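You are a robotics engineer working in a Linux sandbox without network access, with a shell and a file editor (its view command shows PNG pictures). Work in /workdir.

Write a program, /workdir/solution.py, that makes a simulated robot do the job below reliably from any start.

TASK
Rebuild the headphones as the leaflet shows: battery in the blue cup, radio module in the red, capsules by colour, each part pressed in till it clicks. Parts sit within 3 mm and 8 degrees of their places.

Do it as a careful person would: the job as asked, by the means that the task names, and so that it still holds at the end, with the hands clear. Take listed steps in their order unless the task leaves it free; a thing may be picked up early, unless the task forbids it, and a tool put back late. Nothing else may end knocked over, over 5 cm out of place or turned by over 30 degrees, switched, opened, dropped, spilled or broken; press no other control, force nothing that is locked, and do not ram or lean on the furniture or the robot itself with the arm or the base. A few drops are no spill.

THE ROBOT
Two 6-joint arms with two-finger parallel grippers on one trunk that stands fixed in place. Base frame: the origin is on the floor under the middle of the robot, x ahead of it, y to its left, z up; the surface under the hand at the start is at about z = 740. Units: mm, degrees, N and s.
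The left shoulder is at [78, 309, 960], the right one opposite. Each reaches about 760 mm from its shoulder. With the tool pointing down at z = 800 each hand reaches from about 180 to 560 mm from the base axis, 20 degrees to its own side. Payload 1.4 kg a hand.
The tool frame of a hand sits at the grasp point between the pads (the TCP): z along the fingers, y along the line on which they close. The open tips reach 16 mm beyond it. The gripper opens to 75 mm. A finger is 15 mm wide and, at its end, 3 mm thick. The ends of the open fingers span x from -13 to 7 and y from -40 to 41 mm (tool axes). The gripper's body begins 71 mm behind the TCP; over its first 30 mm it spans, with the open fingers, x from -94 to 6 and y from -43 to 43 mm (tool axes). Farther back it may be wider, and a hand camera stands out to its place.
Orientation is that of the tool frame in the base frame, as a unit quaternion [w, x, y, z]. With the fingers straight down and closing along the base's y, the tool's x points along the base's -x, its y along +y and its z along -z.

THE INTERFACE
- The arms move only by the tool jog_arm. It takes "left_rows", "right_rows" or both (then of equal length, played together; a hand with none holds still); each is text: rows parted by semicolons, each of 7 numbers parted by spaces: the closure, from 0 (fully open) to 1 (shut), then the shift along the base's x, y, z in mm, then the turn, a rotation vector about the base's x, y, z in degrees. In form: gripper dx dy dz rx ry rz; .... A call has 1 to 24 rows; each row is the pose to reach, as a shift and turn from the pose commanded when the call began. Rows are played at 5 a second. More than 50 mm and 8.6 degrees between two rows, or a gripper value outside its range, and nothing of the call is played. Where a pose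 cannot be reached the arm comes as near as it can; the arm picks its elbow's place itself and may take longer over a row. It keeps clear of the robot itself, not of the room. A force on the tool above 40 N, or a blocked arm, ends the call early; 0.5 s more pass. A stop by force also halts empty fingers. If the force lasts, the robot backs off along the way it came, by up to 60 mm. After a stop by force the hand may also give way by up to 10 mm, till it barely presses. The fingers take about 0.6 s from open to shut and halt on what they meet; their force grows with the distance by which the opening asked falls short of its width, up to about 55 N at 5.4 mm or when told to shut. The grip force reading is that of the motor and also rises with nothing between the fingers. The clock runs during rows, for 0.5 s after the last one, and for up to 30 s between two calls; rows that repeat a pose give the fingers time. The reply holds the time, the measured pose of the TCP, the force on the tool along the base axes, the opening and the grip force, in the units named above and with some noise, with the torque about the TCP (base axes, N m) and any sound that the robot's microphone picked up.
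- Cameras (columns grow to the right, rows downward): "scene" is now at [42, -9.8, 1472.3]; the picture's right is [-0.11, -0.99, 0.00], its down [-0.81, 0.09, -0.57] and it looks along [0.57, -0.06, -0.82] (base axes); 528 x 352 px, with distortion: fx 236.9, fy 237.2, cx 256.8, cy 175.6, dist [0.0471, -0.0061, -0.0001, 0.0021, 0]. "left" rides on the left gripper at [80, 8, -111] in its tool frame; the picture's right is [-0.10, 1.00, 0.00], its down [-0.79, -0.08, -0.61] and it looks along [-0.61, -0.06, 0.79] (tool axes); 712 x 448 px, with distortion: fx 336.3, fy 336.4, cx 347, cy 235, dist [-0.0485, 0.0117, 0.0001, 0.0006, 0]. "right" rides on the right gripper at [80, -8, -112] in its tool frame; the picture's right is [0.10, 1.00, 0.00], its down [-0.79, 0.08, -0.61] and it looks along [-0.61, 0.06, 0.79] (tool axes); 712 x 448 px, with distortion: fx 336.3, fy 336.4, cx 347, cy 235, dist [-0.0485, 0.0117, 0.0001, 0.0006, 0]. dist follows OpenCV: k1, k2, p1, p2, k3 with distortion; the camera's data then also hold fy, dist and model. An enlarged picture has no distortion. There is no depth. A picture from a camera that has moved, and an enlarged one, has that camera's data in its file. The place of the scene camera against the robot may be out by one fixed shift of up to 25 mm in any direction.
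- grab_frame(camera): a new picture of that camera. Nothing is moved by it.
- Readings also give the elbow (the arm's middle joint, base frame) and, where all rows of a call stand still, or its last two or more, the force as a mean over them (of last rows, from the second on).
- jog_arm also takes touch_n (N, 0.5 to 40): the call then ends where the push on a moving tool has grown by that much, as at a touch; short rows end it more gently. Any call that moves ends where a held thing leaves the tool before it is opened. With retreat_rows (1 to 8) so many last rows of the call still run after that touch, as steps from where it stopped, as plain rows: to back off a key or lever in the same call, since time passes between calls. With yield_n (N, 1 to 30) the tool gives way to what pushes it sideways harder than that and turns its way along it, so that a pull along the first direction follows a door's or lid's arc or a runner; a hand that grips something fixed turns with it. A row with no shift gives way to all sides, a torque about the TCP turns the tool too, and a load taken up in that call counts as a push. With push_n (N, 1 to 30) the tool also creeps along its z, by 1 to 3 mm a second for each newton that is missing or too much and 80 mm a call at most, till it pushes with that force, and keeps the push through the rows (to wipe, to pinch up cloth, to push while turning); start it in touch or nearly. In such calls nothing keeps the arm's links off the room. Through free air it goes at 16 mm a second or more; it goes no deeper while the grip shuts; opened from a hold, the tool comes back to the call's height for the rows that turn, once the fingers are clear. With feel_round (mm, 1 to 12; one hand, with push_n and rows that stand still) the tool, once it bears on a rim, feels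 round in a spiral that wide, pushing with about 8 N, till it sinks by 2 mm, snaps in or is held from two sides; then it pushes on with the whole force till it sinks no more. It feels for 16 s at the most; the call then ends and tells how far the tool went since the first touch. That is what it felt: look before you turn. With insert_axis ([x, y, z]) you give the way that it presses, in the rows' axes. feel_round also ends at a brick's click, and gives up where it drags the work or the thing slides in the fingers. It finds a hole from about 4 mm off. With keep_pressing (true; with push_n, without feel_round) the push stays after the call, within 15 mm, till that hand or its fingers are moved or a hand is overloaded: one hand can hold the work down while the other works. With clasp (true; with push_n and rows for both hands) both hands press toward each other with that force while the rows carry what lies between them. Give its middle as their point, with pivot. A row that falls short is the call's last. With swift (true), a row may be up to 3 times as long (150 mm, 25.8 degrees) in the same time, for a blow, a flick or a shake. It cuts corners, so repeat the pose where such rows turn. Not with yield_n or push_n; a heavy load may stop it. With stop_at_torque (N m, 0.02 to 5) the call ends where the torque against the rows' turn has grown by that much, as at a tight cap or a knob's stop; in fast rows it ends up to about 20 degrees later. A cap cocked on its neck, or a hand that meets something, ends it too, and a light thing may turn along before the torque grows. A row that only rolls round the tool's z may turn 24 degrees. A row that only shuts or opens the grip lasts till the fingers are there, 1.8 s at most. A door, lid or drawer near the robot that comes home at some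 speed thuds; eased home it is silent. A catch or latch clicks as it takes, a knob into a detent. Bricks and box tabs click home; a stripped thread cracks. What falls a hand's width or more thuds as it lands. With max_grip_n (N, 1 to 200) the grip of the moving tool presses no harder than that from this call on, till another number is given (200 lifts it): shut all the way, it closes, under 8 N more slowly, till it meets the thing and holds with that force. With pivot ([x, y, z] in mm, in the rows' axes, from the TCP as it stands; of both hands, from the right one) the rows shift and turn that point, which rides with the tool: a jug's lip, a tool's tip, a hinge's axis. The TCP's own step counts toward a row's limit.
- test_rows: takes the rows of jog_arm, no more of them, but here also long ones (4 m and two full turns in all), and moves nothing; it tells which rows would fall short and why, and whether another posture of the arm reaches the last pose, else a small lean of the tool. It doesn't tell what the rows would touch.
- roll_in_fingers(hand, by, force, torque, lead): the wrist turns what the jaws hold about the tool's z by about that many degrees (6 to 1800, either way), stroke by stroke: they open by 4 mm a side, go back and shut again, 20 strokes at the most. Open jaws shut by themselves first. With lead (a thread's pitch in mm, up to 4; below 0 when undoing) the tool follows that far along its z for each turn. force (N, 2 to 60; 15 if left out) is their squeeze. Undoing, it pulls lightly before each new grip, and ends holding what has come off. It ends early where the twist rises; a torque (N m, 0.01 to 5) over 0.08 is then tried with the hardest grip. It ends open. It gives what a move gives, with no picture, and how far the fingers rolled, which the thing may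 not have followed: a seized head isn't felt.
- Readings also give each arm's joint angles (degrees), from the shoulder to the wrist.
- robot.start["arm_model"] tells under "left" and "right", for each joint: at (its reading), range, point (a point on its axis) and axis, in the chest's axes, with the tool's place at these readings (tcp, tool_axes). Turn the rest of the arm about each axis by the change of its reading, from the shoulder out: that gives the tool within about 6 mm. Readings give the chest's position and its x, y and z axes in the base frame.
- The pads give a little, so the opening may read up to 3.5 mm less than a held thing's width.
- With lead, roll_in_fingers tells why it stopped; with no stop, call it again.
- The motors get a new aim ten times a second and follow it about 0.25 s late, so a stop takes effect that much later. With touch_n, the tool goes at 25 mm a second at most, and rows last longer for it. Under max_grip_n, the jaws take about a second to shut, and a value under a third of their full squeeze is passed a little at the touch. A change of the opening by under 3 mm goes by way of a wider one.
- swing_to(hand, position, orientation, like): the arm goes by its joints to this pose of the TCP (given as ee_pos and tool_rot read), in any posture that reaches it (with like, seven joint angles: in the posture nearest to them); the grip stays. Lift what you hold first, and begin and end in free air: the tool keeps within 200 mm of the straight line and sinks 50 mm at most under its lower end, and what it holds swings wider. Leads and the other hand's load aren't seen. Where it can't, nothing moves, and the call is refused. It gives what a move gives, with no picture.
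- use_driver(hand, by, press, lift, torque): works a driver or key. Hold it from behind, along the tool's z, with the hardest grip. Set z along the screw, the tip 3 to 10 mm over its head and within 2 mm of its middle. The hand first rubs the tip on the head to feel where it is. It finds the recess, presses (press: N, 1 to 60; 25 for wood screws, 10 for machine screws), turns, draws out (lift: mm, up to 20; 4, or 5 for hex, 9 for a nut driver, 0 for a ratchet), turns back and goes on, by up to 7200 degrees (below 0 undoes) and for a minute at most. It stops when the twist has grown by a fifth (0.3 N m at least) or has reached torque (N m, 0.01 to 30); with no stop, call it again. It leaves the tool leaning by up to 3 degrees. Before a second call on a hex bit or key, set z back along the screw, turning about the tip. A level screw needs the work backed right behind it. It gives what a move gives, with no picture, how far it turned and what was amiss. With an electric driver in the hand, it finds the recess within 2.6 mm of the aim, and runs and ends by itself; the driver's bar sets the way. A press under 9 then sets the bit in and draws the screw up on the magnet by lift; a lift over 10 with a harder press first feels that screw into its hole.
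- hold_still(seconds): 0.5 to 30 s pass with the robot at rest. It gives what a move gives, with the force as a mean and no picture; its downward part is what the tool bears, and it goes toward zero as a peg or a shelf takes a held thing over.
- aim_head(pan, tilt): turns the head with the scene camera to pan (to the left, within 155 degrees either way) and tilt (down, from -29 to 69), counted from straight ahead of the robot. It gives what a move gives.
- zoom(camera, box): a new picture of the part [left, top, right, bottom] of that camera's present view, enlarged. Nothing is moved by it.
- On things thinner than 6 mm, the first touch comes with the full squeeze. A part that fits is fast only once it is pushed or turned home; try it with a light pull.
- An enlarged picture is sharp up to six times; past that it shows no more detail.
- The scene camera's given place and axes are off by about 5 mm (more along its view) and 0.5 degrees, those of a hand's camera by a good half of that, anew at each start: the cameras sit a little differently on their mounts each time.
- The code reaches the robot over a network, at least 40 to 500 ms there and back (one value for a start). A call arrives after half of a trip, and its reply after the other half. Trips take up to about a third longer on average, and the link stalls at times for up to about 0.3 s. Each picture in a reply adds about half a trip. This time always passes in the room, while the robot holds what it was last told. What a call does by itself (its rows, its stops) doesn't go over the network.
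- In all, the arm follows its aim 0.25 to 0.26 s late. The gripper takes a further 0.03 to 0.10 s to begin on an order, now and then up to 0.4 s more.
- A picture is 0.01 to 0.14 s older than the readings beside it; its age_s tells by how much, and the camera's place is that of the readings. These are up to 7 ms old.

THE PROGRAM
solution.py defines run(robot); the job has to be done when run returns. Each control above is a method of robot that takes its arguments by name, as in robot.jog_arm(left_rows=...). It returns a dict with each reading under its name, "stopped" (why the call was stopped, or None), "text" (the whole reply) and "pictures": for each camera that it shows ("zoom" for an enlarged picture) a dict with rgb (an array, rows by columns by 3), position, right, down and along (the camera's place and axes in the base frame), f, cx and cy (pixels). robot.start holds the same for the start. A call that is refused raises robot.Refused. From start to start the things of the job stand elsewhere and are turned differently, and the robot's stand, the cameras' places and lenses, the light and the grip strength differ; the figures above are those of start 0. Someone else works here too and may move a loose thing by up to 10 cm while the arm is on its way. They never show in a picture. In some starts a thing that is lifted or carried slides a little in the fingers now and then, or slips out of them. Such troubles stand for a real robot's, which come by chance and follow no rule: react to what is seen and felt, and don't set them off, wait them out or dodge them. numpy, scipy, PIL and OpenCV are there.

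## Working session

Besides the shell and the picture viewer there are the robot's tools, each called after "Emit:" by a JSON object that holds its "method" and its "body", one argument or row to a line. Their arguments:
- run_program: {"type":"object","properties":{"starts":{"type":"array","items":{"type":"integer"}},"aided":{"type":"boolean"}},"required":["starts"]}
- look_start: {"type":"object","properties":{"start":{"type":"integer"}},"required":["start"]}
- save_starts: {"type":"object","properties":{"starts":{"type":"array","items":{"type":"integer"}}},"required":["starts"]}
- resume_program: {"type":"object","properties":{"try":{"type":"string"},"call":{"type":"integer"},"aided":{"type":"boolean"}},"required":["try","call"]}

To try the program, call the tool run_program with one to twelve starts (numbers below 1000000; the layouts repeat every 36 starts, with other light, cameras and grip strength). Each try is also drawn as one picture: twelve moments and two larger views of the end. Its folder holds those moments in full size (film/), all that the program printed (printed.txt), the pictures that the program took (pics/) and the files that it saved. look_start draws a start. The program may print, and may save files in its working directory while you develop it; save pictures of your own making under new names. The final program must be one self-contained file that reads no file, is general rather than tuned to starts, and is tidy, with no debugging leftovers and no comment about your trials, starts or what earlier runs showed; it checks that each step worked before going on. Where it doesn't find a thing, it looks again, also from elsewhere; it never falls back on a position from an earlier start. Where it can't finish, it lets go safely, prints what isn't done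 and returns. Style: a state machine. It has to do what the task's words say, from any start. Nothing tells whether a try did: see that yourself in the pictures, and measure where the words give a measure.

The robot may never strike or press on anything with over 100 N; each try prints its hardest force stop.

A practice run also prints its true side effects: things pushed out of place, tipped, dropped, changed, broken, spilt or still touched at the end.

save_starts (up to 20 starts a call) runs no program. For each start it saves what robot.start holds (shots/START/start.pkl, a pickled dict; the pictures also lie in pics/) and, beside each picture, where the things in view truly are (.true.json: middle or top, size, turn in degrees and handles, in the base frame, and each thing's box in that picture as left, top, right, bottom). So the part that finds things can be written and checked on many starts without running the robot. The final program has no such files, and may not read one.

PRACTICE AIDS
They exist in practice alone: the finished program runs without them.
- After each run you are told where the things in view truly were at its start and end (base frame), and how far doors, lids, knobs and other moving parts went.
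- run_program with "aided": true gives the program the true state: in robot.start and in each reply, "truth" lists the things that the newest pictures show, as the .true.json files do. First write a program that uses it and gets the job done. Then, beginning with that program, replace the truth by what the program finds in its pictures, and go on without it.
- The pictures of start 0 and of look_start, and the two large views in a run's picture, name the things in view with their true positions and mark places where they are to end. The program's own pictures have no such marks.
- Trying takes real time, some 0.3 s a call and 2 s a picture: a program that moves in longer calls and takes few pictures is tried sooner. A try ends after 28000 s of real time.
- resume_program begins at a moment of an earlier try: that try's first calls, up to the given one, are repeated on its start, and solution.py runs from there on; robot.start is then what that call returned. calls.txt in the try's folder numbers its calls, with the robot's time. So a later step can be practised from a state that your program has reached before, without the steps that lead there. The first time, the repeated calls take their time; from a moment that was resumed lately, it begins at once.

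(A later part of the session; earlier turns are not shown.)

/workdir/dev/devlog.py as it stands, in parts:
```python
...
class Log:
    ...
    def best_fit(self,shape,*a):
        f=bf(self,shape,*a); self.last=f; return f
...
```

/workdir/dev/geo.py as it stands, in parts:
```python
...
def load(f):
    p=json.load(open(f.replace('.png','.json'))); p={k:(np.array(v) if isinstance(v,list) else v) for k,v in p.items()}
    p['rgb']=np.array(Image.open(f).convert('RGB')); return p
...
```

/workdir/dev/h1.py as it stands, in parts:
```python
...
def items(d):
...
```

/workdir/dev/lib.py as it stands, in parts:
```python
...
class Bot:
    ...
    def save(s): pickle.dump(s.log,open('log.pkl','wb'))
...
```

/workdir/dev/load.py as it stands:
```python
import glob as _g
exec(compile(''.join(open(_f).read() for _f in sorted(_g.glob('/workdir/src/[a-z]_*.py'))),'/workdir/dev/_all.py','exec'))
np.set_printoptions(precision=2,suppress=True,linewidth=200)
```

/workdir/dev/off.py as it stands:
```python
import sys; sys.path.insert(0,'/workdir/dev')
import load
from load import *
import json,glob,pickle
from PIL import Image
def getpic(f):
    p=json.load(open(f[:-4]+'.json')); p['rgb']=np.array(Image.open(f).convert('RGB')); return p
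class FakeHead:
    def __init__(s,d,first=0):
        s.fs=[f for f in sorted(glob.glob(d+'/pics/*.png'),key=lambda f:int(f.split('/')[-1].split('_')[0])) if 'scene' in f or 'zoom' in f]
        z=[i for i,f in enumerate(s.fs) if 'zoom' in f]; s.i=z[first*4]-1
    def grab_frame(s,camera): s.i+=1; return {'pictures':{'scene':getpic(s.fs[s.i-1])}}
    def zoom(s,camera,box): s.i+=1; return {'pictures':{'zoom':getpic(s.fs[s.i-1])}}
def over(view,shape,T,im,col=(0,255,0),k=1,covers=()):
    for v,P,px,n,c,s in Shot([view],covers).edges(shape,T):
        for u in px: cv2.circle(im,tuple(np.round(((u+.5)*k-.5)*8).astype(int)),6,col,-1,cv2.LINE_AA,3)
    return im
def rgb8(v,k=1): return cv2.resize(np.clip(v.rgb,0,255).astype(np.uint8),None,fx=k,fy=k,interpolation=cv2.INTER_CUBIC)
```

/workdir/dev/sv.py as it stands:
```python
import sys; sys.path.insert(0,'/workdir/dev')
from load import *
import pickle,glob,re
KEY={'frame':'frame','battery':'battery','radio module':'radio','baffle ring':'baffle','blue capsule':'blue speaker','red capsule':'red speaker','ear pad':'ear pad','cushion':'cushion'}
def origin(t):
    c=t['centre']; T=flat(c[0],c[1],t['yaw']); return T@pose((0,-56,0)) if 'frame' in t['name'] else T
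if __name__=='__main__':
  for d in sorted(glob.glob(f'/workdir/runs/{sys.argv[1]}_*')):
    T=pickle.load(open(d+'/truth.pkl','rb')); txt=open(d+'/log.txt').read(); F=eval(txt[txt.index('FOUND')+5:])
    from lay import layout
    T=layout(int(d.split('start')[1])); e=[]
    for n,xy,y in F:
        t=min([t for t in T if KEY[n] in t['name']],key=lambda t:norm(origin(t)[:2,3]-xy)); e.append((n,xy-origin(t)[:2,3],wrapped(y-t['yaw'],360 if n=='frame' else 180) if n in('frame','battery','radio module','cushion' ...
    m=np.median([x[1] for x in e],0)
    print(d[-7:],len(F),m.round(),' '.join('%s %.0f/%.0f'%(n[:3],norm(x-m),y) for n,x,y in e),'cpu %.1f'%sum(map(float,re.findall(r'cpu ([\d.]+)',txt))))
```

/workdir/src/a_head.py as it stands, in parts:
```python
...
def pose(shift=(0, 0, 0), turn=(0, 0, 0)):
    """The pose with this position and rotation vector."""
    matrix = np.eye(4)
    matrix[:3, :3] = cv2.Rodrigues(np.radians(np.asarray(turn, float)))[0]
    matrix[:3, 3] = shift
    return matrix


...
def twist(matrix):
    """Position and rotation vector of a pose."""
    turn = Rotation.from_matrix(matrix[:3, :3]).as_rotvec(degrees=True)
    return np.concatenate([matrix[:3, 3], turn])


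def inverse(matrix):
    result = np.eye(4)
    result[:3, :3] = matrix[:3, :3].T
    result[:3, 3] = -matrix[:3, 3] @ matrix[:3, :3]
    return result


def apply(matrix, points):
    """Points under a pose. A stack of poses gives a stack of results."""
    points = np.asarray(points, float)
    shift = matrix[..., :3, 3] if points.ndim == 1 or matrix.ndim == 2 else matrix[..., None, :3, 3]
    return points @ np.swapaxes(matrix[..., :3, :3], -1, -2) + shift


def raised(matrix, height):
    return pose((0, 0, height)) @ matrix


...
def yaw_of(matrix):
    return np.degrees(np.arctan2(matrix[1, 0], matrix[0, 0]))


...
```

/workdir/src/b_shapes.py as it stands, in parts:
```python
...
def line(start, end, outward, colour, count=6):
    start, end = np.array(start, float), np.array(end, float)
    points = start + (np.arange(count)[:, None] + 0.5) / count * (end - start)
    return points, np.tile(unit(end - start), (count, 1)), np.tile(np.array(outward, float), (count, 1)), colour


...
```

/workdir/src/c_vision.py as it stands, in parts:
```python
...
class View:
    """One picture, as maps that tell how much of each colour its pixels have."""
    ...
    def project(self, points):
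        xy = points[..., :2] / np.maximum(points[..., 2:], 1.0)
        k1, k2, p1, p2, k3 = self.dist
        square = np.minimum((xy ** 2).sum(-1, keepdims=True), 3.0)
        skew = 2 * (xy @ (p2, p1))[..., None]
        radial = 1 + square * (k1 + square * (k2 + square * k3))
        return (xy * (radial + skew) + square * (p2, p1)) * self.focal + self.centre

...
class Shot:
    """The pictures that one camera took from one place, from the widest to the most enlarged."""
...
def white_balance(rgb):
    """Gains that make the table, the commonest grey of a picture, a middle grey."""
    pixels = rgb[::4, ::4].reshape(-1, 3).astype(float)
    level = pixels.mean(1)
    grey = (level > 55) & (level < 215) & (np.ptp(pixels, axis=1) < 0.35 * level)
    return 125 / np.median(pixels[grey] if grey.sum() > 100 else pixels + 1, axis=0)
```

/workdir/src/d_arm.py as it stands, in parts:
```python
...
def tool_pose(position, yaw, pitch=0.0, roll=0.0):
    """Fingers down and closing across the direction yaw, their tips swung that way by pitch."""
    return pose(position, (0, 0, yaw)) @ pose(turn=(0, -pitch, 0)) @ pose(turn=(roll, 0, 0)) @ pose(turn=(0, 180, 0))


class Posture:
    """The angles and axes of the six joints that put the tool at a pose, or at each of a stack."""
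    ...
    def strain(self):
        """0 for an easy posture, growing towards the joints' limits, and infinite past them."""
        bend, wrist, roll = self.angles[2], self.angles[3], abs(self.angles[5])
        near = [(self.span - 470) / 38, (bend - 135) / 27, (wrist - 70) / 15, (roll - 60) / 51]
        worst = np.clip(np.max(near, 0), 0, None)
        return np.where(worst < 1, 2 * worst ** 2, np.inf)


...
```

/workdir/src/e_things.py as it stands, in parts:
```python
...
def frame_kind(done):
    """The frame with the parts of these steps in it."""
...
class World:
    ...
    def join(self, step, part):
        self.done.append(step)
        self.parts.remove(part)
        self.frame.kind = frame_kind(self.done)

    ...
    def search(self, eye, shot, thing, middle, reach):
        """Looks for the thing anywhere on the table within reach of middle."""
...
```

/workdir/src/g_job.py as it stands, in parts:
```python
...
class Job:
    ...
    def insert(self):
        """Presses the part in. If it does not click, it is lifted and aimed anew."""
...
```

```bash
cd /workdir; tail -22 runs/015_start2/log.txt | cut -c1-140 | head -16; echo; tail -19 runs/015_start4/log.txt | cut -c1-140 | head -14; echo; grep -B12 -A6 "heard: pop" runs/015_start7/log.txt | cut -c1-140
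```

```text
  #162 t297 r n8 [0.21 1.3 -0.5 -28.2 -0.2 0.4 0.2]  [262.9, 116.2, 809.7] F [-1.5, -1.4, 0.4] o 59.3  
  #163 t301 r n18 [0.21 -8.0 1.3 142.1 1.2 -2.4 -1.3]  [256.4, 114.8, 939.8] F [4.3, 10.9, 2.7] o 59.3  
  #164 t303 r n3 [0.05 0.0 0.0 0.0 0.0 0.0 0.0]  [257.2, 114.0, 941.0] F [-1.8, -1.5, -0.3] o 71.1  
  #165 t304 r n18 [0.05 -5.3 -2.9 176.2 1.2 -1.9 -0.9]  [256.2, 113.3, 942.0] F [-3.0, -10.8, -2.8] o 71.1  
STATE plan real 344
STATE approach real 344 right blue capsule 41 pitch 0 blue 
  #166 t308 r n14 [0.21 6.8 2.4 -171.1 -1.5 2.4 1.3]  [263.2, 118.6, 811.4] F [1.3, 2.5, 0.2] o 59.1  
  #167 grab_frame right
    confirm blue capsule True share 0.95 n 106 chi 0 [-0.2  0.2  0.   0.1 -0.  -0. ] at [268.3 122.1 740. ] 2.4
  #168 t309 r n3 [0.21 1.4 -2.8 -18.7 -0.9 0.8 0.3]  [263.3, 118.8, 811.1] F [-0.3, 1.2, 1.2] o 59.1  
  #169 grab_frame right
    confirm blue capsule True share 0.93 n 104 chi 0 [-0.1  0.   0.   0.1  0.  -0. ] at [268.3 122.1 740. ] 2.3
STATE grasp real 351
  #170 t311 r n11 [0.21 2.1 -2.3 -41.1 -0.8 0.9 0.1]  [263.3, 118.7, 811.1] F [-0.3, 0.7, 1.1] o 59.1  
  #171 t312 r n8 [0.21 1.2 -2.2 -29.1 -0.6 0.6 0.1]  [263.3, 118.7, 811.0] F [0.4, 1.3, 0.7] o 59.1  
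  #172 t314 r n8 [0.21 1.2 -2.2 -29.0 -0.6 0.6 0.1]  [263.3, 118.6, 811.0] F [0.2, 1.1, 1.0] o 59.1  

  #280 t457 l n19 [0.30 -2.0 -1.6 180.7 -3.0 0.0 0.9]  [279.9, -113.5, 953.6] F [0.6, -4.1, 1.6] o 52.7  
STATE plan real 535
STATE approach real 535 left cushion 22.8 pitch 32  
  #281 t460 l n14 [0.46 3.1 3.4 -184.8 4.0 -0.3 -1.3]  [283.4, -112.3, 817.0] F [-0.1, -2.2, 0.6] o 40.6  
  #282 grab_frame left
    confirm cushion True share 0.93 n 67 chi 0 [-0.2 -0.3 -0.  -0.   0.  -0.1] at [ 286.8 -113.6  740. ] 21.6
  #283 t461 l n4 [0.46 0.8 3.2 -25.7 1.0 -0.4 -0.2]  [283.3, -112.2, 816.9] F [0.0, -0.9, 0.5] o 40.6  
  #284 grab_frame left
    confirm cushion True share 0.90 n 65 chi 0 [-0.2 -0.1 -0.1 -0.   0.  -0.1] at [ 286.8 -113.6  740. ] 21.6
STATE grasp real 540
  #285 t462 l n13 [0.46 -0.1 3.6 -47.9 1.0 -0.4 -0.1]  [283.3, -112.2, 816.8] F [0.3, -0.5, 0.3] o 40.6  
  #286 t464 l n9 [0.46 0.3 2.1 -34.0 0.7 -0.3 -0.1]  [283.3, -112.1, 816.8] F [-0.5, -1.0, 0.7] o 40.6  
  #287 t464 l n9 [0.46 0.3 2.0 -34.0 0.7 -0.3 -0.1]  [283.3, -112.1, 816.8] F [0.0, -1.2, -0.3] o 40.6  
  #288 t465 l n9 [0.46 0.3 2.0 -34.0 0.7 -0.3 -0.1]  [283.4, -112.1, 816.7] F [-0.8, -0.5, 0.0] o 40.6  

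  #92 t143 l n1 [1.00 -0.0 0.8 -2.0 0.0 0.0 0.0]  [433.0, 23.9, 787.4] F [0.5, 0.2, 0.4] o 27.2  
        rest [-0.4  1.5 -1.8  0.   0.1 -0. ] lag [ 2.  -3.1  3. ]
  #93 t144 l n1 [1.00 -0.2 0.9 -2.0 0.0 0.0 0.0]  [432.8, 24.5, 785.5] F [2.1, -0.8, 1.7] o 27.2  
        rest [0.1 1.2 0.2 0.1 0.2 0. ] lag [ 2.  -3.4  3.1]
  #94 t145 l n1 [1.00 0.1 0.7 -2.0 0.0 0.0 0.0]  [433.0, 24.7, 785.2] F [-0.1, -0.7, 2.8] o 27.2  
        rest [0.2 1.3 0.5 0.2 0.3 0.1] lag [ 2.1 -3.9  4.8]
  #95 t146 l n1 [1.00 0.1 0.8 -2.0 0.0 0.0 0.0]  [433.2, 24.9, 784.5] F [2.3, -2.2, 2.2] o 27.2  
        rest [-0.   1.1  1.2  0.3  0.3  0.1] lag [ 2.2 -4.4  6.1]
  #96 t147 l n1 [1.00 0.0 0.0 -2.0 0.0 0.0 0.0]  [433.0, 24.7, 784.1] F [3.0, -1.7, 5.6] o 27.2  
        rest [-0.2  0.9  1.5  0.2  0.3 -0. ] lag [ 2.  -4.6  7.7]
  #97 t148 l n2 [1.00 0.0 0.0 -2.6 0.0 0.0 0.0]  [432.3, 24.1, 784.0] F [-4.7, 3.7, 4.2] o 27.1  ['heard: snap']
        rest [0.2 1.1 1.7 0.3 0.2 0.1] lag [ 1.3 -5.2 10.1]
  #98 t149 l n2 [1.00 1.3 -5.2 10.1 -0.4 -0.4 -0.1]  [433.1, 22.7, 786.2] F [-2.5, 1.6, -1.2] o 27.1  ['heard: pop']
  #99 t150 l n3 [0.48 0.0 0.0 0.0 0.0 0.0 0.0]  [433.6, 22.2, 785.7] F [0.6, 0.1, -0.2] o 39.1  
  #100 t152 l n5 [0.48 1.4 -1.2 46.9 0.0 -0.1 -0.1]  [434.2, 23.0, 825.7] F [5.9, -2.9, -1.6] o 39.1  
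STATE inspect real 196
  #101 grab_frame left
    confirm frame True share 0.93 n 286 chi 3 [ 1.2  0.4  0.2  0.2  0.2 -0.1] at [458.  -57.8 740. ] -84.7
    CLICKED True lash [array([ 0.19,  0.02,  0.  , -0.01,  0.  , -0.02]), array([ 0.14,  0.  ,  0.01, -0.  , -0.02, -0.  ])]
```

```bash
cd /workdir; sed -n '/approach real [0-9]* right radio/,/CLICKED/p' runs/015_start3/log.txt | sed -n '/STATE carry/,$p' | grep -v "^  #.*n[0-9] \|grab" | cut -c1-140 | sed 's/ \+/ /g' | head -42; sed -n '/approach real [0-9]* right radio/,/CLICKED/p' runs/015_start3/log.txt | grep "grab\|TRUTH" | tr -d '\n'; grep -A2 "CLICKED False" runs/015_start3/log.txt | cut -c1-130
cat > solution.py <<'EOF'
def run(robot):
    print({k:v for k,v in robot.start.items() if k.startswith('right') or k=='stopped'})
    for h in('right','left'):
        r=robot.test_rows(**{h+'_rows':'0.2 0 0 -10 0 0 0;0.2 0 0 -30 0 0 0;0.2 0 0 -50 0 0 0'}); print(r['text'][:700], list(r))
EOF
sed -n '165,172p' runs/015_start2/calls.txt
```

```text
STATE carry real 150
 held True share 0.81 n 30 change [-0.6 0.2 -0. 0. 0.1 0.1] vs nominal [-0.7 0.2 -0.7 0. 0.1 0.1]
 #78 t132 r n24 [1.00 -41.3 109.0 24.3 -4.4 -3.4 126.2] [476.1, -43.7, 798.6] F [2.2, 1.4, -0.3] o 20.7 
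STATE align real 160
 held True share 0.81 n 30 change [-0. -0. -0. -0. 0. -0.] vs nominal [-0.7 0.2 -0.7 0. 0.1 0.1]
 confirm frame True share 0.73 n 207 chi 3 [ 0.1 0.5 0.7 0.1 0.2 -0.3] at [450.8 13. 740. ] -72.1
 held True share 0.78 n 29 change [ 0. -0. 0. -0. -0. -0.] vs nominal [-0.7 0.1 -0.7 0. 0.1 0.1]
 confirm frame True share 0.67 n 188 chi 2 [ 0.7 0. -0.2 -0. -0. -0.3] at [450.8 12.9 740. ] -72.2
 held True share 0.78 n 29 change [ 0. -0. 0. -0. 0. 0.] vs nominal [-0.7 0.1 -0.7 0. 0.1 0.1]
 confirm frame True share 0.67 n 180 chi 3 [ 0.9 0.6 -0.1 0.1 0. -0.3] at [450.8 12.8 740. ] -72.3
STATE insert real 171
 rest [ 3.4 0.7 -4.2 0.2 -0.6 -0.3] lag [-0.7 4. 2.4]
 rest [ 0.7 -0.8 -5.4 0. -0.2 -0.3] lag [0.1 4.8 5.6]
 rest [-0. -0.7 -5.5 -0.1 -0.2 -0.3] lag [0.6 4.9 7.6]
 rest [-0.6 0.2 -3.6 -0.1 -0.2 -0.3] lag [1.2 3.9 8.2]
 rest [-0.7 0. -3.4 -0.1 -0. -0.3] lag [ 1.1 4.3 10.8]
 #93 t145 r n11 [1.00 0.0 0.0 0.0 0.0 0.0 0.0] [479.6, -41.0, 772.4] F [4.7, 3.9, 2.3] o 20.7 
 rest [-2.1 -0.4 -3.7 -0.3 0.3 -0.4] lag [ 2.8 4.4 11.2]
 #94 t148 r n11 [1.00 0.0 0.0 0.0 0.0 0.0 0.0] [480.3, -40.8, 772.6] F [9.2, 5.0, 1.7] o 20.7 
 rest [-2.9 -0.5 -4. -0.4 0.3 -0.6] lag [ 3.5 4.6 11.4]
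 #95 t151 r n11 [1.00 0.0 0.0 0.0 0.0 0.0 0.0] [481.0, -41.3, 772.2] F [2.5, 1.9, 3.6] o 20.7 
 rest [-3.5 -0.2 -3.6 -0.3 0.4 -0.5] lag [ 4.2 4.1 11. ]
 rest [-3.5 0. -3.1 -0.3 0.4 -0.6] lag [ 4.2 3.9 14.2]
 rest [-3.5 -0.2 -2.9 -0.4 0.4 -0.5] lag [ 4. 4.5 18.9]
 rest [-3.7 -0.5 -2.1 -0.4 0.4 -0.4] lag [ 4. 5.1 24.3]
 rest [-4.4 -0. -1.4 -0.5 0.5 -0.2] lag [ 5. 4. 31.7]
 rest [-4.9 -0.9 -1. -0.6 0.7 0.1] lag [ 4.9 5.9 41.9]
STATE align real 201
 held True share 0.78 n 29 change [-0. -0. 0. -0. 0. -0.] vs nominal [-0.7 0.1 -0.7 0. 0.2 0.1]
 confirm frame True share 0.67 n 186 chi 1 [-0.6 0. 0.4 -0. 0.1 -0.1] at [450.7 13.3 740. ] -72.4
 held True share 0.78 n 28 change [-0. -0. -0. -0. 0. 0.] vs nominal [-0.7 0.1 -0.7 0. 0.2 0.1]
 confirm frame True share 0.70 n 196 chi 0 [ 0.2 0.1 -0.1 -0.1 0. -0. ] at [451.1 12.8 740. ] -72.4
 held True share 0.78 n 28 change [ 0. -0. 0. -0. 0. 0.] vs nominal [-0.7 0.1 -0.7 0. 0.2 0.1]
 confirm frame True share 0.64 n 180 chi 0 [ 0.3 0.2 -0.1 0. -0. -0. ] at [451.1 12.7 740. ] -72.5
 held True share 0.78 n 28 change [-0. -0. -0. -0. 0. 0.] vs nominal [-0.7 0.1 -0.7 0. 0.2 0.1]
 confirm frame True share 0.65 n 184 chi 1 [-0.2 -0.3 -0.3 -0. -0. 0.1] at [451.1 12.7 740. ] -72.5
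STATE insert real 215
 rest [ -0.6 -0.7 -12.3 -0.2 0.4 0.1] lag [0.9 4.5 5.2]
 rest [ 0.9 1. -9.5 -0.1 0.1 0. ] lag [-0.2 3.1 4.3]
 rest [ 0.6 1. -8.8 -0.1 0.2 0.1] lag [-0.4 2.5 5.6]
 rest [ 0.5 0.9 -7.2 -0.1 0.2 0.1] lag [-0.9 2.2 5.8]
 rest [ 0.1 0.7 -4.2 0.1 0. 0. ] lag [-0.9 2. 4.8]
  #71 grab_frame right  #73 grab_frame right  #77 grab_frame right  #80 grab_frame right  #85 grab_frame right  #87 grab_frame right  #103 grab_frame right  #108 grab_frame right  #111 grab_frame right  #114 grab_frame right  #133 grab_frame right  #154 grab_frame right  #176 grab_frame right    CLICKED False lash [array([ 0.16,  0.  ,  0.01, -0.01,  0.02, -0.04]), array([ 0.14,  0.02,  0.  ,  0.  , -0.05, -0.01])]
    TRUTH bare headphone frame [509.0, 28.0, 753.0] -72.0 0 [740.0, 766.0] [ 0. 56. 13.]
    TRUTH radio module [484.0, -47.0, 754.0] -72.0 21 [744.0, 764.0] [63.6  9.  14. ]
165 304.4 s jog_arm
166 307.6 s jog_arm
167 308.0 s grab_frame
168 309.4 s jog_arm
169 309.9 s grab_frame
170 311.3 s jog_arm
171 312.4 s jog_arm
172 313.6 s jog_arm
```

Emit:
{"method": "resume_program", "body": {
  "try": "015_start2",
  "call": 168
}}

```text
start 2: the program ran to its end; ended at 311 s after 2 calls; force stops 0; side effects: none; picture: runs/016_start2/film.png
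truly, at the start (base frame, mm): bare headphone frame middle [468.0, -113.0, 753.0], turned -90.0 degrees; headphone battery middle [304.0, -56.0, 746.0], turned 81.0 degrees; radio module middle [237.0, -102.0, 746.0], turned -166.0 degrees; baffle ring middle [395.0, 145.0, 748.0], turned 65.0 degrees; blue speaker capsule middle [261.0, 124.0, 748.0], turned -25.0 degrees; ear pad middle [535.0, 82.0, 753.0], turned -70.0 degrees; baffle ring middle [359.0, -312.0, 748.0], turned 50.0 degrees; red speaker capsule middle [250.0, -242.0, 748.0], turned 75.0 degrees; ear pad middle [490.0, -298.0, 753.0], turned 168.0 degrees; headband cushion middle [299.0, 32.0, 753.0], turned -104.0 degrees; wheelhouse roof middle [395.0, -472.0, 751.0], turned -70.0 degrees; wheelhouse middle [380.0, -545.0, 755.0], turned -105.0 degrees; deckhouse middle [525.0, -515.0, 755.0], turned -28.0 degrees; blue tape gun middle [414.0, 349.0, 769.0], turned 10.0 degrees
truly, at the end (base frame, mm): bare headphone frame middle [467.0, -115.0, 753.0], turned -90.0 degrees; headphone battery middle [411.0, -53.0, 751.0], turned 91.0 degrees; radio module middle [412.0, -179.0, 751.0], turned -90.0 degrees; baffle ring middle [411.0, -53.0, 769.0], turned 98.0 degrees; blue speaker capsule middle [261.0, 124.0, 748.0], turned -25.0 degrees; ear pad middle [535.0, 82.0, 753.0], turned -70.0 degrees; baffle ring middle [412.0, -179.0, 769.0], turned 17.0 degrees; red speaker capsule middle [250.0, -242.0, 748.0], turned 75.0 degrees; ear pad middle [490.0, -298.0, 753.0], turned 168.0 degrees; headband cushion middle [299.0, 32.0, 753.0], turned -104.0 degrees; brown carton right bottom flap middle [310.0, 560.0, 744.0], turned to -0.0 degrees (shut 90.0, open 0.0); brown carton back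 bottom flap middle [306.0, 590.0, 751.0], turned to 0.0 degrees (shut 90.0, open 0.0); brown carton right wall middle [390.0, 560.0, 744.0], turned to 2.0 degrees (shut 90.0, open 0.0); brown carton back wall middle [390.0, 590.0, 751.0], turned to 178.0 degrees (shut 90.0, open 0.0); brown carton front bottom flap middle [306.0, 730.0, 742.0], turned to 0.0 degrees (shut 90.0, open 0.0); blue tape gun middle [414.0, 349.0, 769.0], turned 10.0 degrees
truly, parts that move: brown carton back bottom flap turns from 90 (shut) to 0 (open) degrees: 0 at the start, 0 to 0 on the way, 0 at the end; brown carton front bottom flap turns from 90 (shut) to 0 (open) degrees: 0 at the start, 0 to 0 on the way, 0 at the end; brown carton left bottom flap turns from 90 (shut) to 0 (open) degrees: 0 at the start, 0 to 0 on the way, 0 at the end; brown carton left wall turns from 90 (shut) to 0 (open) degrees: 2 at the start, 2 to 2 on the way, 2 at the end; brown carton left top flap turns from 90 (shut) to 0 (open) degrees: 0 at the start, 0 to 0 on the way, 0 at the end; brown carton right bottom flap turns from 90 (shut) to 0 (open) degrees: -0 at the start, -0 to -0 on the way, -0 at the end; brown carton right wall turns from 90 (shut) to 0 (open) degrees: 2 at the start, 2 to 2 on the way, 2 at the end; brown carton back wall turns from 90 (shut) to 0 (open) degrees: 178 at the start, 178 to 178 on the way, 178 at the end
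{'stopped': None, 'right_ee_pos': [263.2, 118.9, 811.0], 'right_tool_rot': [0.009, 0.945, -0.326, -0.002], 'right_wrist_force': [0.8, 0.4, 0.2], 'right_ft_torque': [-0.03, -0.02, -0.01], 'right_opening': 59.3, 'right_grip_force': 0.0, 'right_joint angles': [69.2, 54.9, 0.0, 62.7, 63.3, 89.8, -72.8], 'right_elbow': [143.5, -79.8, 1112.8], 'right hand out of reach, approached as far as the arm can': "row 1 (row 1: the arm would meet the robot's body; short by 6.0 mm and 0.0 degrees)", "right joints allow a turn about the tool's z of": [200.0, -40.0]}
right hand would fall short: row 1, 2, 3 (row 1: the arm would meet the robot's body; short by 10.0 mm and 0.0 degrees; no clear posture reaches the last pose from here; it does with the tool turned by [-2.0, 15.0, 0.0] degrees about the base axes) ['stopped', 'text', 'right hand would fall short', 'pictures']
every row is in reach ['stopped', 'text', 'every row is in reach', 'pictures']
```

```bash
cd /workdir; python3 - <<'EOF'
import cv2,numpy as np
fs=['015_start3/ov/0087','015_start3/ov/0114','015_start3/ov/0133','015_start3/ov/0176']
ims=[cv2.resize(cv2.imread(f'runs/{n}.jpg')[100:330,190:520],None,fx=2,fy=2,interpolation=cv2.INTER_CUBIC) for n in fs]
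cv2.imwrite('a.png',np.vstack([np.hstack(ims[:2]),np.hstack(ims[2:])]))
EOF
sed -n '/#114 grab/,/#133 grab/p' runs/015_start3/log.txt | grep rest | sed 's/ \+/ /g' | tail -12; grep mount runs/015_start3/log.txt
```

```text
 rest [ 0.1 0.7 -4.2 0.1 0. 0. ] lag [-0.9 2. 4.8]
 rest [ 0. 0.2 -3.8 -0.1 0.1 -0. ] lag [-1. 2.2 6.4]
 rest [-0.1 0.3 -3.6 -0.1 0.1 0.1] lag [-0.8 2. 8.3]
 rest [-0.8 -0. -3.4 -0.2 0.2 0.1] lag [ 0.1 2.1 10.9]
 rest [-2.7 -1.3 -3.6 -0.2 0.4 0.1] lag [ 1.8 3.7 11.2]
 rest [-3.8 -1.7 -3.3 -0.4 0.5 -0.1] lag [ 3.2 3.6 11. ]
 rest [-5. -1.9 -3.6 -0.4 0.5 -0.1] lag [ 4.4 3.8 11.3]
 rest [-4.9 -1.8 -3.2 -0.4 0.5 -0.1] lag [ 4.3 3.7 14.6]
 rest [-5.1 -2.1 -3.1 -0.4 0.6 0.1] lag [ 4.4 4.2 19.5]
 rest [-5.4 -2.3 -2.5 -0.5 0.8 0.2] lag [ 4.5 4.6 25.3]
 rest [-5.6 -2.2 -1.2 -0.6 0.8 0.3] lag [ 4.9 4.1 32.5]
 rest [-6.3 -2.7 -0.9 -0.7 1. 0.5] lag [ 5.5 4.8 43.1]
    mount True [ 0.3  -1.31  2.11 -0.04 -0.06  0.06]
    mount True [-1.64  0.13  2.16 -0.03 -0.1   0.04]
```

View /workdir/a.png

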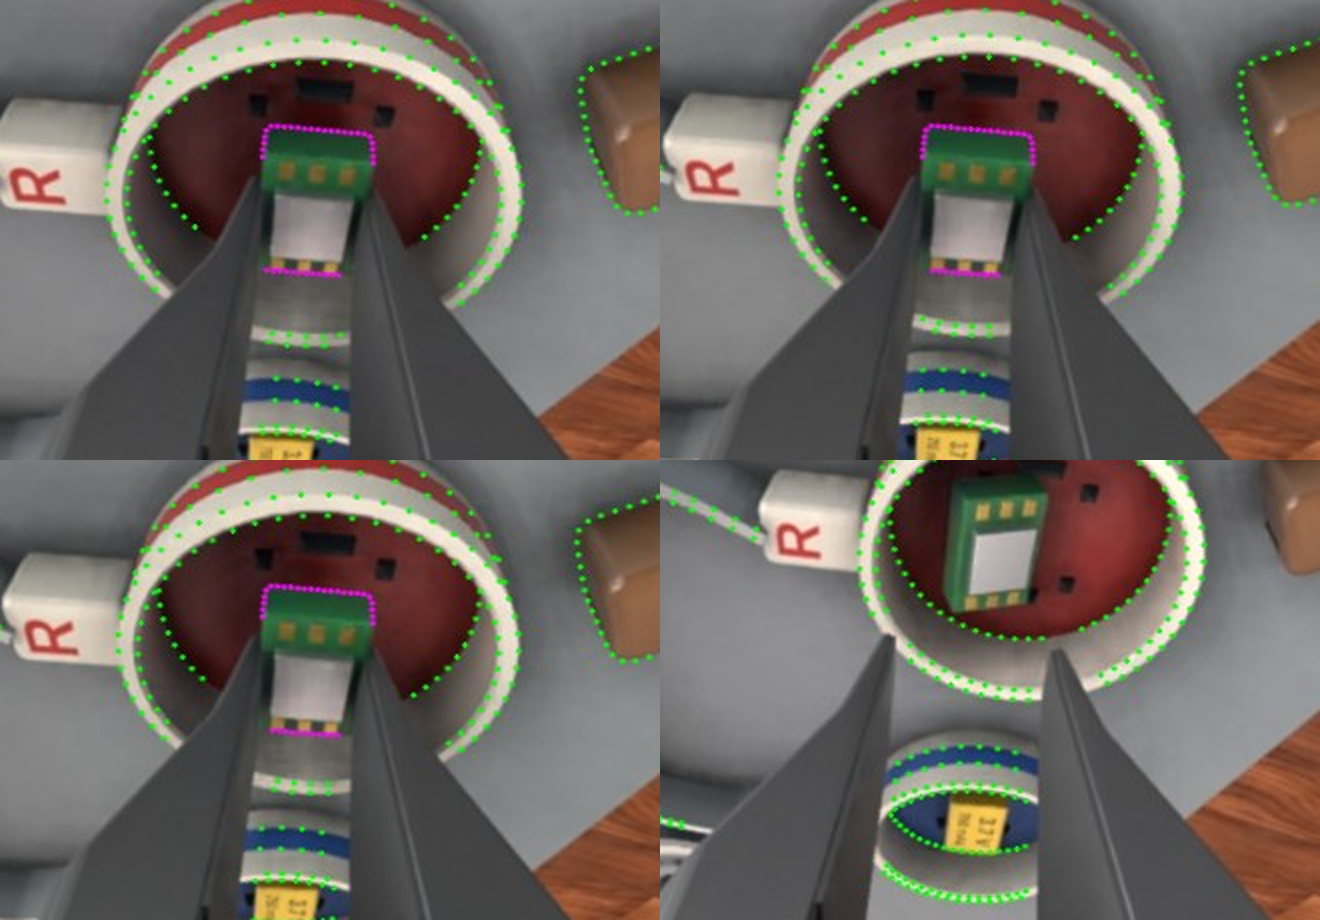

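```bash
cd /workdir; sed -n '/#114 grab/,/#133 grab/p' runs/015_start3/log.txt | grep "#1[12][0-9] " | cut -c1-100 | sed -n '5,9p'
cat > solution.py <<'EOF'
import sys; sys.path.insert(0,'/workdir/dev')
from load import *
from sv import origin
import pickle
def run(robot):
    r=robot.grab_frame(camera='right'); T=r['truth']; F=[t for t in T if 'frame' in t['name']][0]; R=[t for t in T if 'radio' in t['name']][0]
    print(F,R,apply(inverse(origin(F)),R['centre']))
    robot.zoom(camera='right',box=[280,140,430,250])
    out=[]
    read=pose(robot.start['left_ee_pos'],Rotation.from_quat(np.roll(robot.start['left_tool_rot'],-1)).as_rotvec(degrees=True))
    rs=np.random.default_rng(0)
    while len(out)<170:
        T=tool_pose((rs.uniform(190,330),rs.uniform(-200,330),900),rs.uniform(-180,180),rs.choice([0,15,30]))
        if not np.isfinite(Posture('left',np.array([T,raised(T,-150)])).strain()).all(): continue
        mid=tool_pose((400,300,920),0)
        rows=[mid,T]+[raised(T,-z) for z in range(8,170,8)]
        txt=robot.test_rows(left_rows=';'.join(' '.join('%.2f'%x for x in(0.3,*gap(read,p))) for p in rows))['text']
        out.append((T,txt))
    pickle.dump(out,open('probe.pkl','wb'))
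EOF
```

```text
  #118 t170 r n1 [1.00 0.3 0.6 -2.0 0.0 0.0 0.0]  [476.7, -42.1, 775.7] F [-1.3, -1.2, 0.3] o 20.7  
  #119 t171 r n1 [1.00 0.3 0.5 -2.0 0.0 0.0 0.0]  [477.0, -41.7, 772.7] F [-3.5, -1.6, 0.9] o 20.7  
  #120 t172 r n1 [1.00 0.1 0.4 -2.0 0.0 0.0 0.0]  [477.0, -41.1, 772.3] F [-2.5, -1.3, 1.2] o 20.7  
  #121 t172 r n1 [1.00 0.0 0.0 -2.1 0.0 0.0 0.0]  [477.2, -41.3, 772.1] F [-2.5, -2.3, 0.2] o 20.7  
  #122 t174 r n2 [1.00 0.0 0.0 -2.8 0.0 0.0 0.0]  [478.1, -41.2, 771.9] F [0.2, 1.0, 2.5] o 20.7  
```

Emit:
{"method": "resume_program", "body": {
  "try": "015_start3",
  "call": 121,
  "aided": true
}}

```text
start 3: the program ran to its end; ended at 182 s after 172 calls; force stops 0; side effects: wj radio is still touched; picture: runs/017_start3/film.png
truly, at the start (base frame, mm): bare headphone frame middle [575.0, 10.0, 753.0], turned 6.0 degrees; headphone battery middle [405.0, 51.0, 746.0], turned -127.0 degrees; radio module middle [522.0, -154.0, 746.0], turned 162.0 degrees; baffle ring middle [533.0, 185.0, 748.0], turned -93.0 degrees; blue speaker capsule middle [496.0, 313.0, 748.0], turned -140.0 degrees; ear pad middle [679.0, 260.0, 753.0], turned 60.0 degrees; baffle ring middle [487.0, -246.0, 748.0], turned 27.0 degrees; red speaker capsule middle [379.0, -224.0, 748.0], turned 13.0 degrees; ear pad middle [701.0, -177.0, 753.0], turned 85.0 degrees; headband cushion middle [402.0, -111.0, 753.0], turned 47.0 degrees; wheelhouse middle [530.0, -445.0, 755.0], turned -105.0 degrees; wheelhouse roof middle [545.0, -372.0, 751.0], turned -70.0 degrees; model sea base middle [572.0, -670.0, 756.0], turned -90.0 degrees; deckhouse middle [675.0, -415.0, 755.0], turned -28.0 degrees
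truly, at the end (base frame, mm): bare headphone frame middle [509.0, 28.0, 753.0], turned -72.0 degrees; headphone battery middle [436.0, 70.0, 751.0], turned 108.0 degrees; radio module middle [478.0, -49.0, 755.0], turned -73.0 degrees; baffle ring middle [533.0, 185.0, 748.0], turned -93.0 degrees; blue speaker capsule middle [496.0, 313.0, 748.0], turned -140.0 degrees; ear pad middle [679.0, 260.0, 753.0], turned 60.0 degrees; baffle ring middle [487.0, -246.0, 748.0], turned 27.0 degrees; red speaker capsule middle [379.0, -224.0, 748.0], turned 13.0 degrees; headband cushion middle [402.0, -111.0, 753.0], turned 47.0 degrees; brown carton right bottom flap middle [460.0, 660.0, 744.0], turned to -0.0 degrees (shut 90.0, open 0.0); wheelhouse roof middle [545.0, -372.0, 751.0], turned -70.0 degrees; brown carton back bottom flap middle [456.0, 690.0, 751.0], turned to 0.0 degrees (shut 90.0, open 0.0); brown carton right wall middle [540.0, 660.0, 744.0], turned to 2.0 degrees (shut 90.0, open 0.0); blue tape gun middle [564.0, 449.0, 769.0], turned 10.0 degrees; brown carton back wall middle [540.0, 690.0, 751.0], turned to 178.0 degrees (shut 90.0, open 0.0); wheelhouse middle [530.0, -445.0, 755.0], turned -105.0 degrees
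truly, parts that move: brown carton back bottom flap turns from 90 (shut) to 0 (open) degrees: 0 at the start, 0 to 0 on the way, 0 at the end; brown carton back wall turns from 90 (shut) to 0 (open) degrees: 178 at the start, 178 to 178 on the way, 178 at the end; brown carton right top flap turns from 90 (shut) to 0 (open) degrees: -0 at the start, -0 to -0 on the way, -0 at the end; brown carton right bottom flap turns from 90 (shut) to 0 (open) degrees: -0 at the start, -0 to -0 on the way, -0 at the end; brown carton right wall turns from 90 (shut) to 0 (open) degrees: 2 at the start, 2 to 2 on the way, 2 at the end
{'name': 'bare headphone frame', 'centre': [509.0, 28.0, 753.0], 'size': [210.0, 196.0, 26.0], 'yaw': -72.0, 'tilt': 0, 'foot_top_z': [740.0, 766.0]} {'name': 'radio module', 'centre': [477.0, -49.0, 755.0], 'size': [34.0, 22.0, 13.0], 'yaw': -73.0, 'tilt': 0, 'foot_top_z': [748.0, 762.0]} [63.34  1.77 15.  ]
```

```bash
cd /workdir; ls runs/017_start3 runs/017_start3/pics; python3 - <<'EOF'
import pickle,collections,re
o=pickle.load(open('runs/017_start3/probe.pkl','rb'))
print(collections.Counter(re.sub(r'[-\d., ]+',' ',t)[:90] for T,t in o).most_common(8))
EOF
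sed -n '/#108 grab/,/#122 /p' runs/015_start3/log.txt | cut -c1-130 | sed 's/ \+/ /g'
```

```text
runs/017_start3:
calls.txt
film
film.png
pics
printed.txt
probe.pkl
solution.py

runs/017_start3/pics:
147_right.json
147_right.png
148_zoom.json
148_zoom.png
[('every row is in reach', 71), ("left hand would fall short: row (row : the arm would meet the robot's body; short by mm an", 43), ('left hand would fall short: row (row : the arm would meet the other arm; short by mm and d', 39), ('left hand would fall short: row (row : joint at its end ( is at the shoulder); short by mm', 17)]
 #108 grab_frame right
 held True share 0.78 n 28 change [-0. -0. -0. -0. 0. 0.] vs nominal [-0.7 0.1 -0.7 0. 0.2 0.1]
 confirm frame True share 0.70 n 196 chi 0 [ 0.2 0.1 -0.1 -0.1 0. -0. ] at [451.1 12.8 740. ] -72.4
 #109 t164 r n2 [1.00 -1.7 -2.6 -4.2 -0.1 0.3 -0.0] [474.0, -42.1, 775.6] F [1.7, 0.5, 0.1] o 20.7 
 #110 t165 r n1 [1.00 2.3 0.8 2.2 0.1 -0.1 -0.1] [476.9, -40.2, 780.2] F [-4.3, -1.5, -1.3] o 20.7 
 #111 grab_frame right
 held True share 0.78 n 28 change [ 0. -0. 0. -0. 0. 0.] vs nominal [-0.7 0.1 -0.7 0. 0.2 0.1]
 confirm frame True share 0.64 n 180 chi 0 [ 0.3 0.2 -0.1 0. -0. -0. ] at [451.1 12.7 740. ] -72.5
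 #112 t166 r n1 [1.00 -1.0 -1.8 0.0 -0.1 0.3 0.0] [475.6, -41.0, 779.1] F [0.3, 0.5, -2.1] o 20.7 
 #113 t167 r n1 [1.00 1.1 0.1 0.0 0.1 0.0 -0.1] [477.3, -41.0, 780.9] F [-1.1, -1.4, -0.6] o 20.7 
 #114 grab_frame right
 held True share 0.78 n 28 change [-0. -0. -0. -0. 0. 0.] vs nominal [-0.7 0.1 -0.7 0. 0.2 0.1]
 confirm frame True share 0.65 n 184 chi 1 [-0.2 -0.3 -0.3 -0. -0. 0.1] at [451.1 12.7 740. ] -72.5
STATE insert real 215
 #115 t168 r n1 [1.00 -0.8 -0.6 -2.0 0.0 0.0 0.0] [477.9, -40.6, 781.1] F [6.5, 5.2, -1.3] o 20.7 
 rest [ -0.6 -0.7 -12.3 -0.2 0.4 0.1] lag [0.9 4.5 5.2]
 #116 t169 r n1 [1.00 -0.3 -0.4 -2.0 0.0 0.0 0.0] [476.5, -42.4, 778.2] F [2.4, 1.6, 1.0] o 20.7 
 rest [ 0.9 1. -9.5 -0.1 0.1 0. ] lag [-0.2 3.1 4.3]
 #117 t170 r n1 [1.00 0.6 0.6 -2.0 0.0 0.0 0.0] [476.8, -42.3, 777.5] F [-4.8, -2.6, 0.7] o 20.7 
 rest [ 0.6 1. -8.8 -0.1 0.2 0.1] lag [-0.4 2.5 5.6]
 #118 t170 r n1 [1.00 0.3 0.6 -2.0 0.0 0.0 0.0] [476.7, -42.1, 775.7] F [-1.3, -1.2, 0.3] o 20.7 
 rest [ 0.5 0.9 -7.2 -0.1 0.2 0.1] lag [-0.9 2.2 5.8]
 #119 t171 r n1 [1.00 0.3 0.5 -2.0 0.0 0.0 0.0] [477.0, -41.7, 772.7] F [-3.5, -1.6, 0.9] o 20.7 
 rest [ 0.1 0.7 -4.2 0.1 0. 0. ] lag [-0.9 2. 4.8]
 #120 t172 r n1 [1.00 0.1 0.4 -2.0 0.0 0.0 0.0] [477.0, -41.1, 772.3] F [-2.5, -1.3, 1.2] o 20.7 
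 rest [ 0. 0.2 -3.8 -0.1 0.1 -0. ] lag [-1. 2.2 6.4]
 #121 t172 r n1 [1.00 0.0 0.0 -2.1 0.0 0.0 0.0] [477.2, -41.3, 772.1] F [-2.5, -2.3, 0.2] o 20.7 
 rest [-0.1 0.3 -3.6 -0.1 0.1 0.1] lag [-0.8 2. 8.3]
 #122 t174 r n2 [1.00 0.0 0.0 -2.8 0.0 0.0 0.0] [478.1, -41.2, 771.9] F [0.2, 1.0, 2.5] o 20.7 
```

View /workdir/runs/017_start3/pics/148_zoom.png

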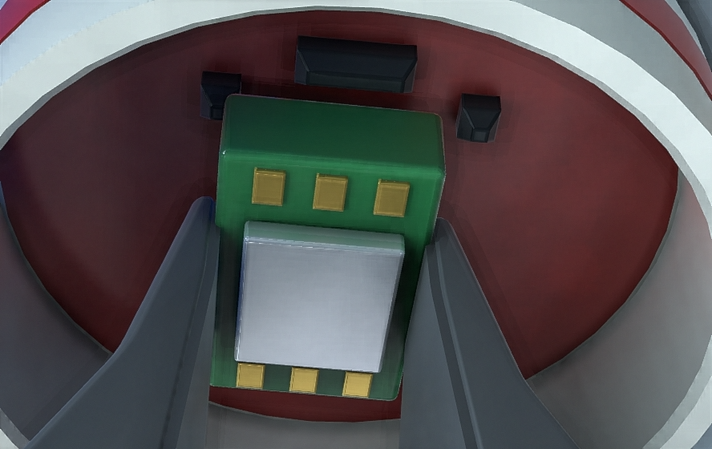

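```bash
cd /workdir/dev; cat > k1.py <<'EOF'
from off import *
import re
o=pickle.load(open('../runs/017_start3/probe.pkl','rb')); D=[]
for T,t in o:
    if 'every' in t: D.append((raised(T,-168),0))
    else:
        n=int(re.search(r'\(row (\d+)',t)[1]); why='body' if "robot's body" in t else 'arm' if 'other arm' in t else 'joint'
        sh=float(re.search(r'short by ([\d.]+)',t)[1])
        if why=='body' and n>2: D.append((raised(T,-8*(n-2)+sh),1))
        elif why=='joint': print('joint',n,Posture('left',raised(T,-8*max(n-2,0))).angles.round(),end='; ')
print(len(D),sum(d[1] for d in D))
P={'tip':(0,0,16),'body_far':(-94,0,-75),'body_near':(6,0,-75),'cam':(90,8,-110),'wrist':(-44,0,-166)}
for T,hit in sorted([d for d in D if d[1]],key=lambda d:Posture('left',d[0]).angles[5])[::2]:
    print(T[:3,3].round(),'yaw %4.0f pitch %2.0f'%(yaw_of(T@pose(turn=(0,180,0))),np.degrees(np.arccos(-T[2,2]))),*[apply(T,p).round() for p in list(P.values())[1:4:2]])
pickle.dump(D,open('deck.pkl','wb'))
EOF
python3 k1.py | sed 's/\. / /g; s/ \+/ /g' | cut -c1-900
```

```text
joint 2 [ -64 32 82 66 -0 -101.]; joint 2 [-70 41 67 72 -0 -77.]; joint 2 [-56 31 83 66 -0 -86.]; joint 2 [ -55 19 101 67 -29 -105.]; joint 2 [-67 52 48 79 -30 -87.]; joint 2 [-48 9 114 58 -0 -98.]; joint 2 [-54 3 120 57 -0 -81.]; joint 2 [ -61 15 107 59 -0 -105.]; joint 2 [ -75 17 104 60 -0 -108.]; joint 2 [-58 45 60 77 -15 -96.]; joint 2 [-59 46 59 75 -30 -89.]; joint 2 [ -61 45 60 80 -14 -107.]; joint 2 [-51 15 106 59 -0 -99.]; joint 2 [ -33 -20 138 65 -15 -103.]; joint 2 [-76 28 88 64 -0 -81.]; joint 2 [-68 44 62 74 -0 -85.]; joint 2 [-71 34 77 65 -15 -76.]; 114 43
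[236 300 818.] yaw -108 pitch 0 [207 211 893.] [272 383 928.]
[192 56 878.] yaw -114 pitch 30 [174 16 990.] [254 174 928.]
[222 145 814.] yaw -85 pitch 0 [231 51 889.] [222 235 924.]
[278 291 771.] yaw -21 pitch 15 [345 265 868.] [174 341 854.]
[214 5 837.] yaw -75 pitch 15 [232 -64 934.] [193 118 920.]
[215 158 756.] yaw -49 pitch 0 [276 86 831.] [162 231 866.]
[241 255 756.] yaw -11 pitch 0 [333 237 831.] [155 281 866.]
[216 23 832.] yaw -44 pitch 30 [247 -7 944.] [125 121 882.]
[245 282 755.] yaw 22 pitch 0 [332 318 830.] [159 256 865.]
[200 52 825.] yaw -26 pitch 15 [265 21 922.] [100 110 908.]
[305 7 806.] yaw -12 pitch 30 [348 -2 918.] [177 43 856.]
[263 193 814.] yaw 11 pitch 30 [306 202 926.] [131 175 864.]
[217 315 811.] yaw 62 pitch 0 [262 398 886.] [168 240 921.]
[240 101 783.] yaw 1 pitch 15 [311 103 880.] [124 107 866.]
[283 185 812.] yaw 23 pitch 30 [324 202 924.] [158 141 862.]
[229 187 814.] yaw 25 pitch 30 [269 206 926.] [105 139 864.]
[214 237 825.] yaw 65 pitch 0 [254 322 900.] [169 158 935.]
[244 131 781.] yaw 33 pitch 15 [304 170 878.] [143 74 864.]
[270 75 768.] yaw 41 pitch 15 [324 121 865.] [177 6 851.]
[215 52 824.] yaw 30 pitch 30 [253 74 936.] [ 96 -7 874.]
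[217 106 826.] yaw 37 pitch 30 [252 132 938.] [106 33 876.]
[244 124 767.] yaw 59 pitch 15 [281 185 864.] [178 29 850.]
```

```bash
cd /workdir/dev; cat > k2.py <<'EOF'
from off import *
D=pickle.load(open('deck.pkl','rb')); T=np.array([d[0] for d in D]); hit=np.array([d[1] for d in D],bool)
best=[]
for w in(50,60,70,80):
 for zb in(-74,-60,-45):
  H=np.array([(x,y,zb) for x in(-92,-45,4) for y in(-w,0,w)]+[(x,y,z) for x,z in((72,-96),(98,-116)) for y in(-20,20)]+[(40,0,-105)],float); P=apply(T,H)
  for X in range(140,220,4):
    for Z in range(820,900,4):
        d=np.maximum(P[...,0]-X,P[...,2]-Z).min(1); best.append((np.sqrt(np.mean(np.clip(d[hit],-25,25)**2))+np.clip(-d[~hit],0,25).mean(),w,zb,X,Z,d[hit].round(),np.sort(d[~hit])[:8].round()))
best.sort(key=lambda b:b[0])
for b in best[:2]+[b for b in best if b[1]==50 and b[2]==-74][:1]: print(*b)
R=pickle.load(open('../runs/015_start3/recs.pkl','rb'))
for n in(87,108,111,114,133):
    h=[r for r in R if r[0]==n and r[1].startswith('held')][0]; f=[r for r in R if r[0]==n and r[1].startswith('frame')][0]
    print(n,twist(inverse(f[2])@h[2]))
h=[r for r in R if r[0]==114 and r[1].startswith('held')][0]; f=[r for r in R if r[0]==114 and r[1].startswith('frame')][0]
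p=getpic('../runs/017_start3/pics/147_right.png'); z=getpic('../runs/017_start3/pics/148_zoom.png'); b=white_balance(p['rgb'])
sh=Shot([View(p,b)],f[3]); k=frame_kind([]); g=sh.best_fit(k.shape,[f[2]@pose((0,0,9))],6,None,np.diag([3,3,3,1,1,1.])**2)
print(g.share,twist(inverse(g.pose)@h[2]))
v=View(z,b); im=rgb8(v,1); over(v,k.shape,g.pose,im,covers=f[3]); over(v,RADIO.shape,h[2],im,(255,0,255))
for x in(-17,17):
    for y in(-11,11):
        u=v.project(apply(g.pose,np.array([[63+x,y,4],[63+x,y,9.]]))); cv2.line(im,*[tuple(q.round().astype(int)) for q in u],(255,255,0),1)
v0=View(p,b); im0=rgb8(v0,1); over(v0,k.shape,g.pose,im0,covers=f[3])
Image.fromarray(np.hstack([im,im0[:im.shape[0]] if im0.shape[0]>=im.shape[0] else np.pad(im0,((0,im.shape[0]-im0.shape[0]),(0,0),(0,0)))])).save('../a.png')
EOF
python3 k2.py | sed 's/\. / /g; s/ \+/ /g'
```

```text
8.452199187370079 70 -45 152 868 [ 6 -13 43 3 9 3 3 -7 4 1 -5 9 7 3 2 4 -0 47 1 -7 0 -7 11 1 -2 -2 2 3 -4 -0 3 11 50 -3 -7 -3 2 -5 10.
 -6 -3 -2 4.] [ 5 6 8 9 9 10 11 12.]
8.566514069332039 70 -45 156 868 [ 6 -13 43 -1 9 3 -1 -7 -0 -3 -5 5 3 -1 -2 4 -2 47 -3 -7 -4 -7 7 1 -6 -6 2 0 -5 -4 2 11 50 -6 -11 -5 2 -5 6.
 -10 -7 -6 4.] [1 2 4 5 5 6 7 8.]
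13.186844838945872 50 -74 156 872 [ 31 -17 64 -1 15 -1 1 -11 23 -3 20 5 3 18 15 0 -4 63 16 -11 16 -11 7 7 -6 -6 -2 -1 -8 -4 -1 35 74 -7 -11 -7 27 -9 6.
 -10 -7 -6 0.] [ 4 5 8 9 9 10 10 11.]
87 [ 60.97 0.32 11.95 -0.04 -0.44 -179.64]
108 [ 61.07 2.51 18.24 -0.02 0.55 -179.98]
111 [ 61.55 1.59 15.52 -0.03 0.43 -179.98]
114 [ 62.47 1.74 16.43 -0.07 -0.37 179.87]
133 [ 62.66 1.43 17.17 0.05 0.24 179.93]
0.7109375 [ 63.28 1.85 8.12 -0.09 -0.31 179.81]
```

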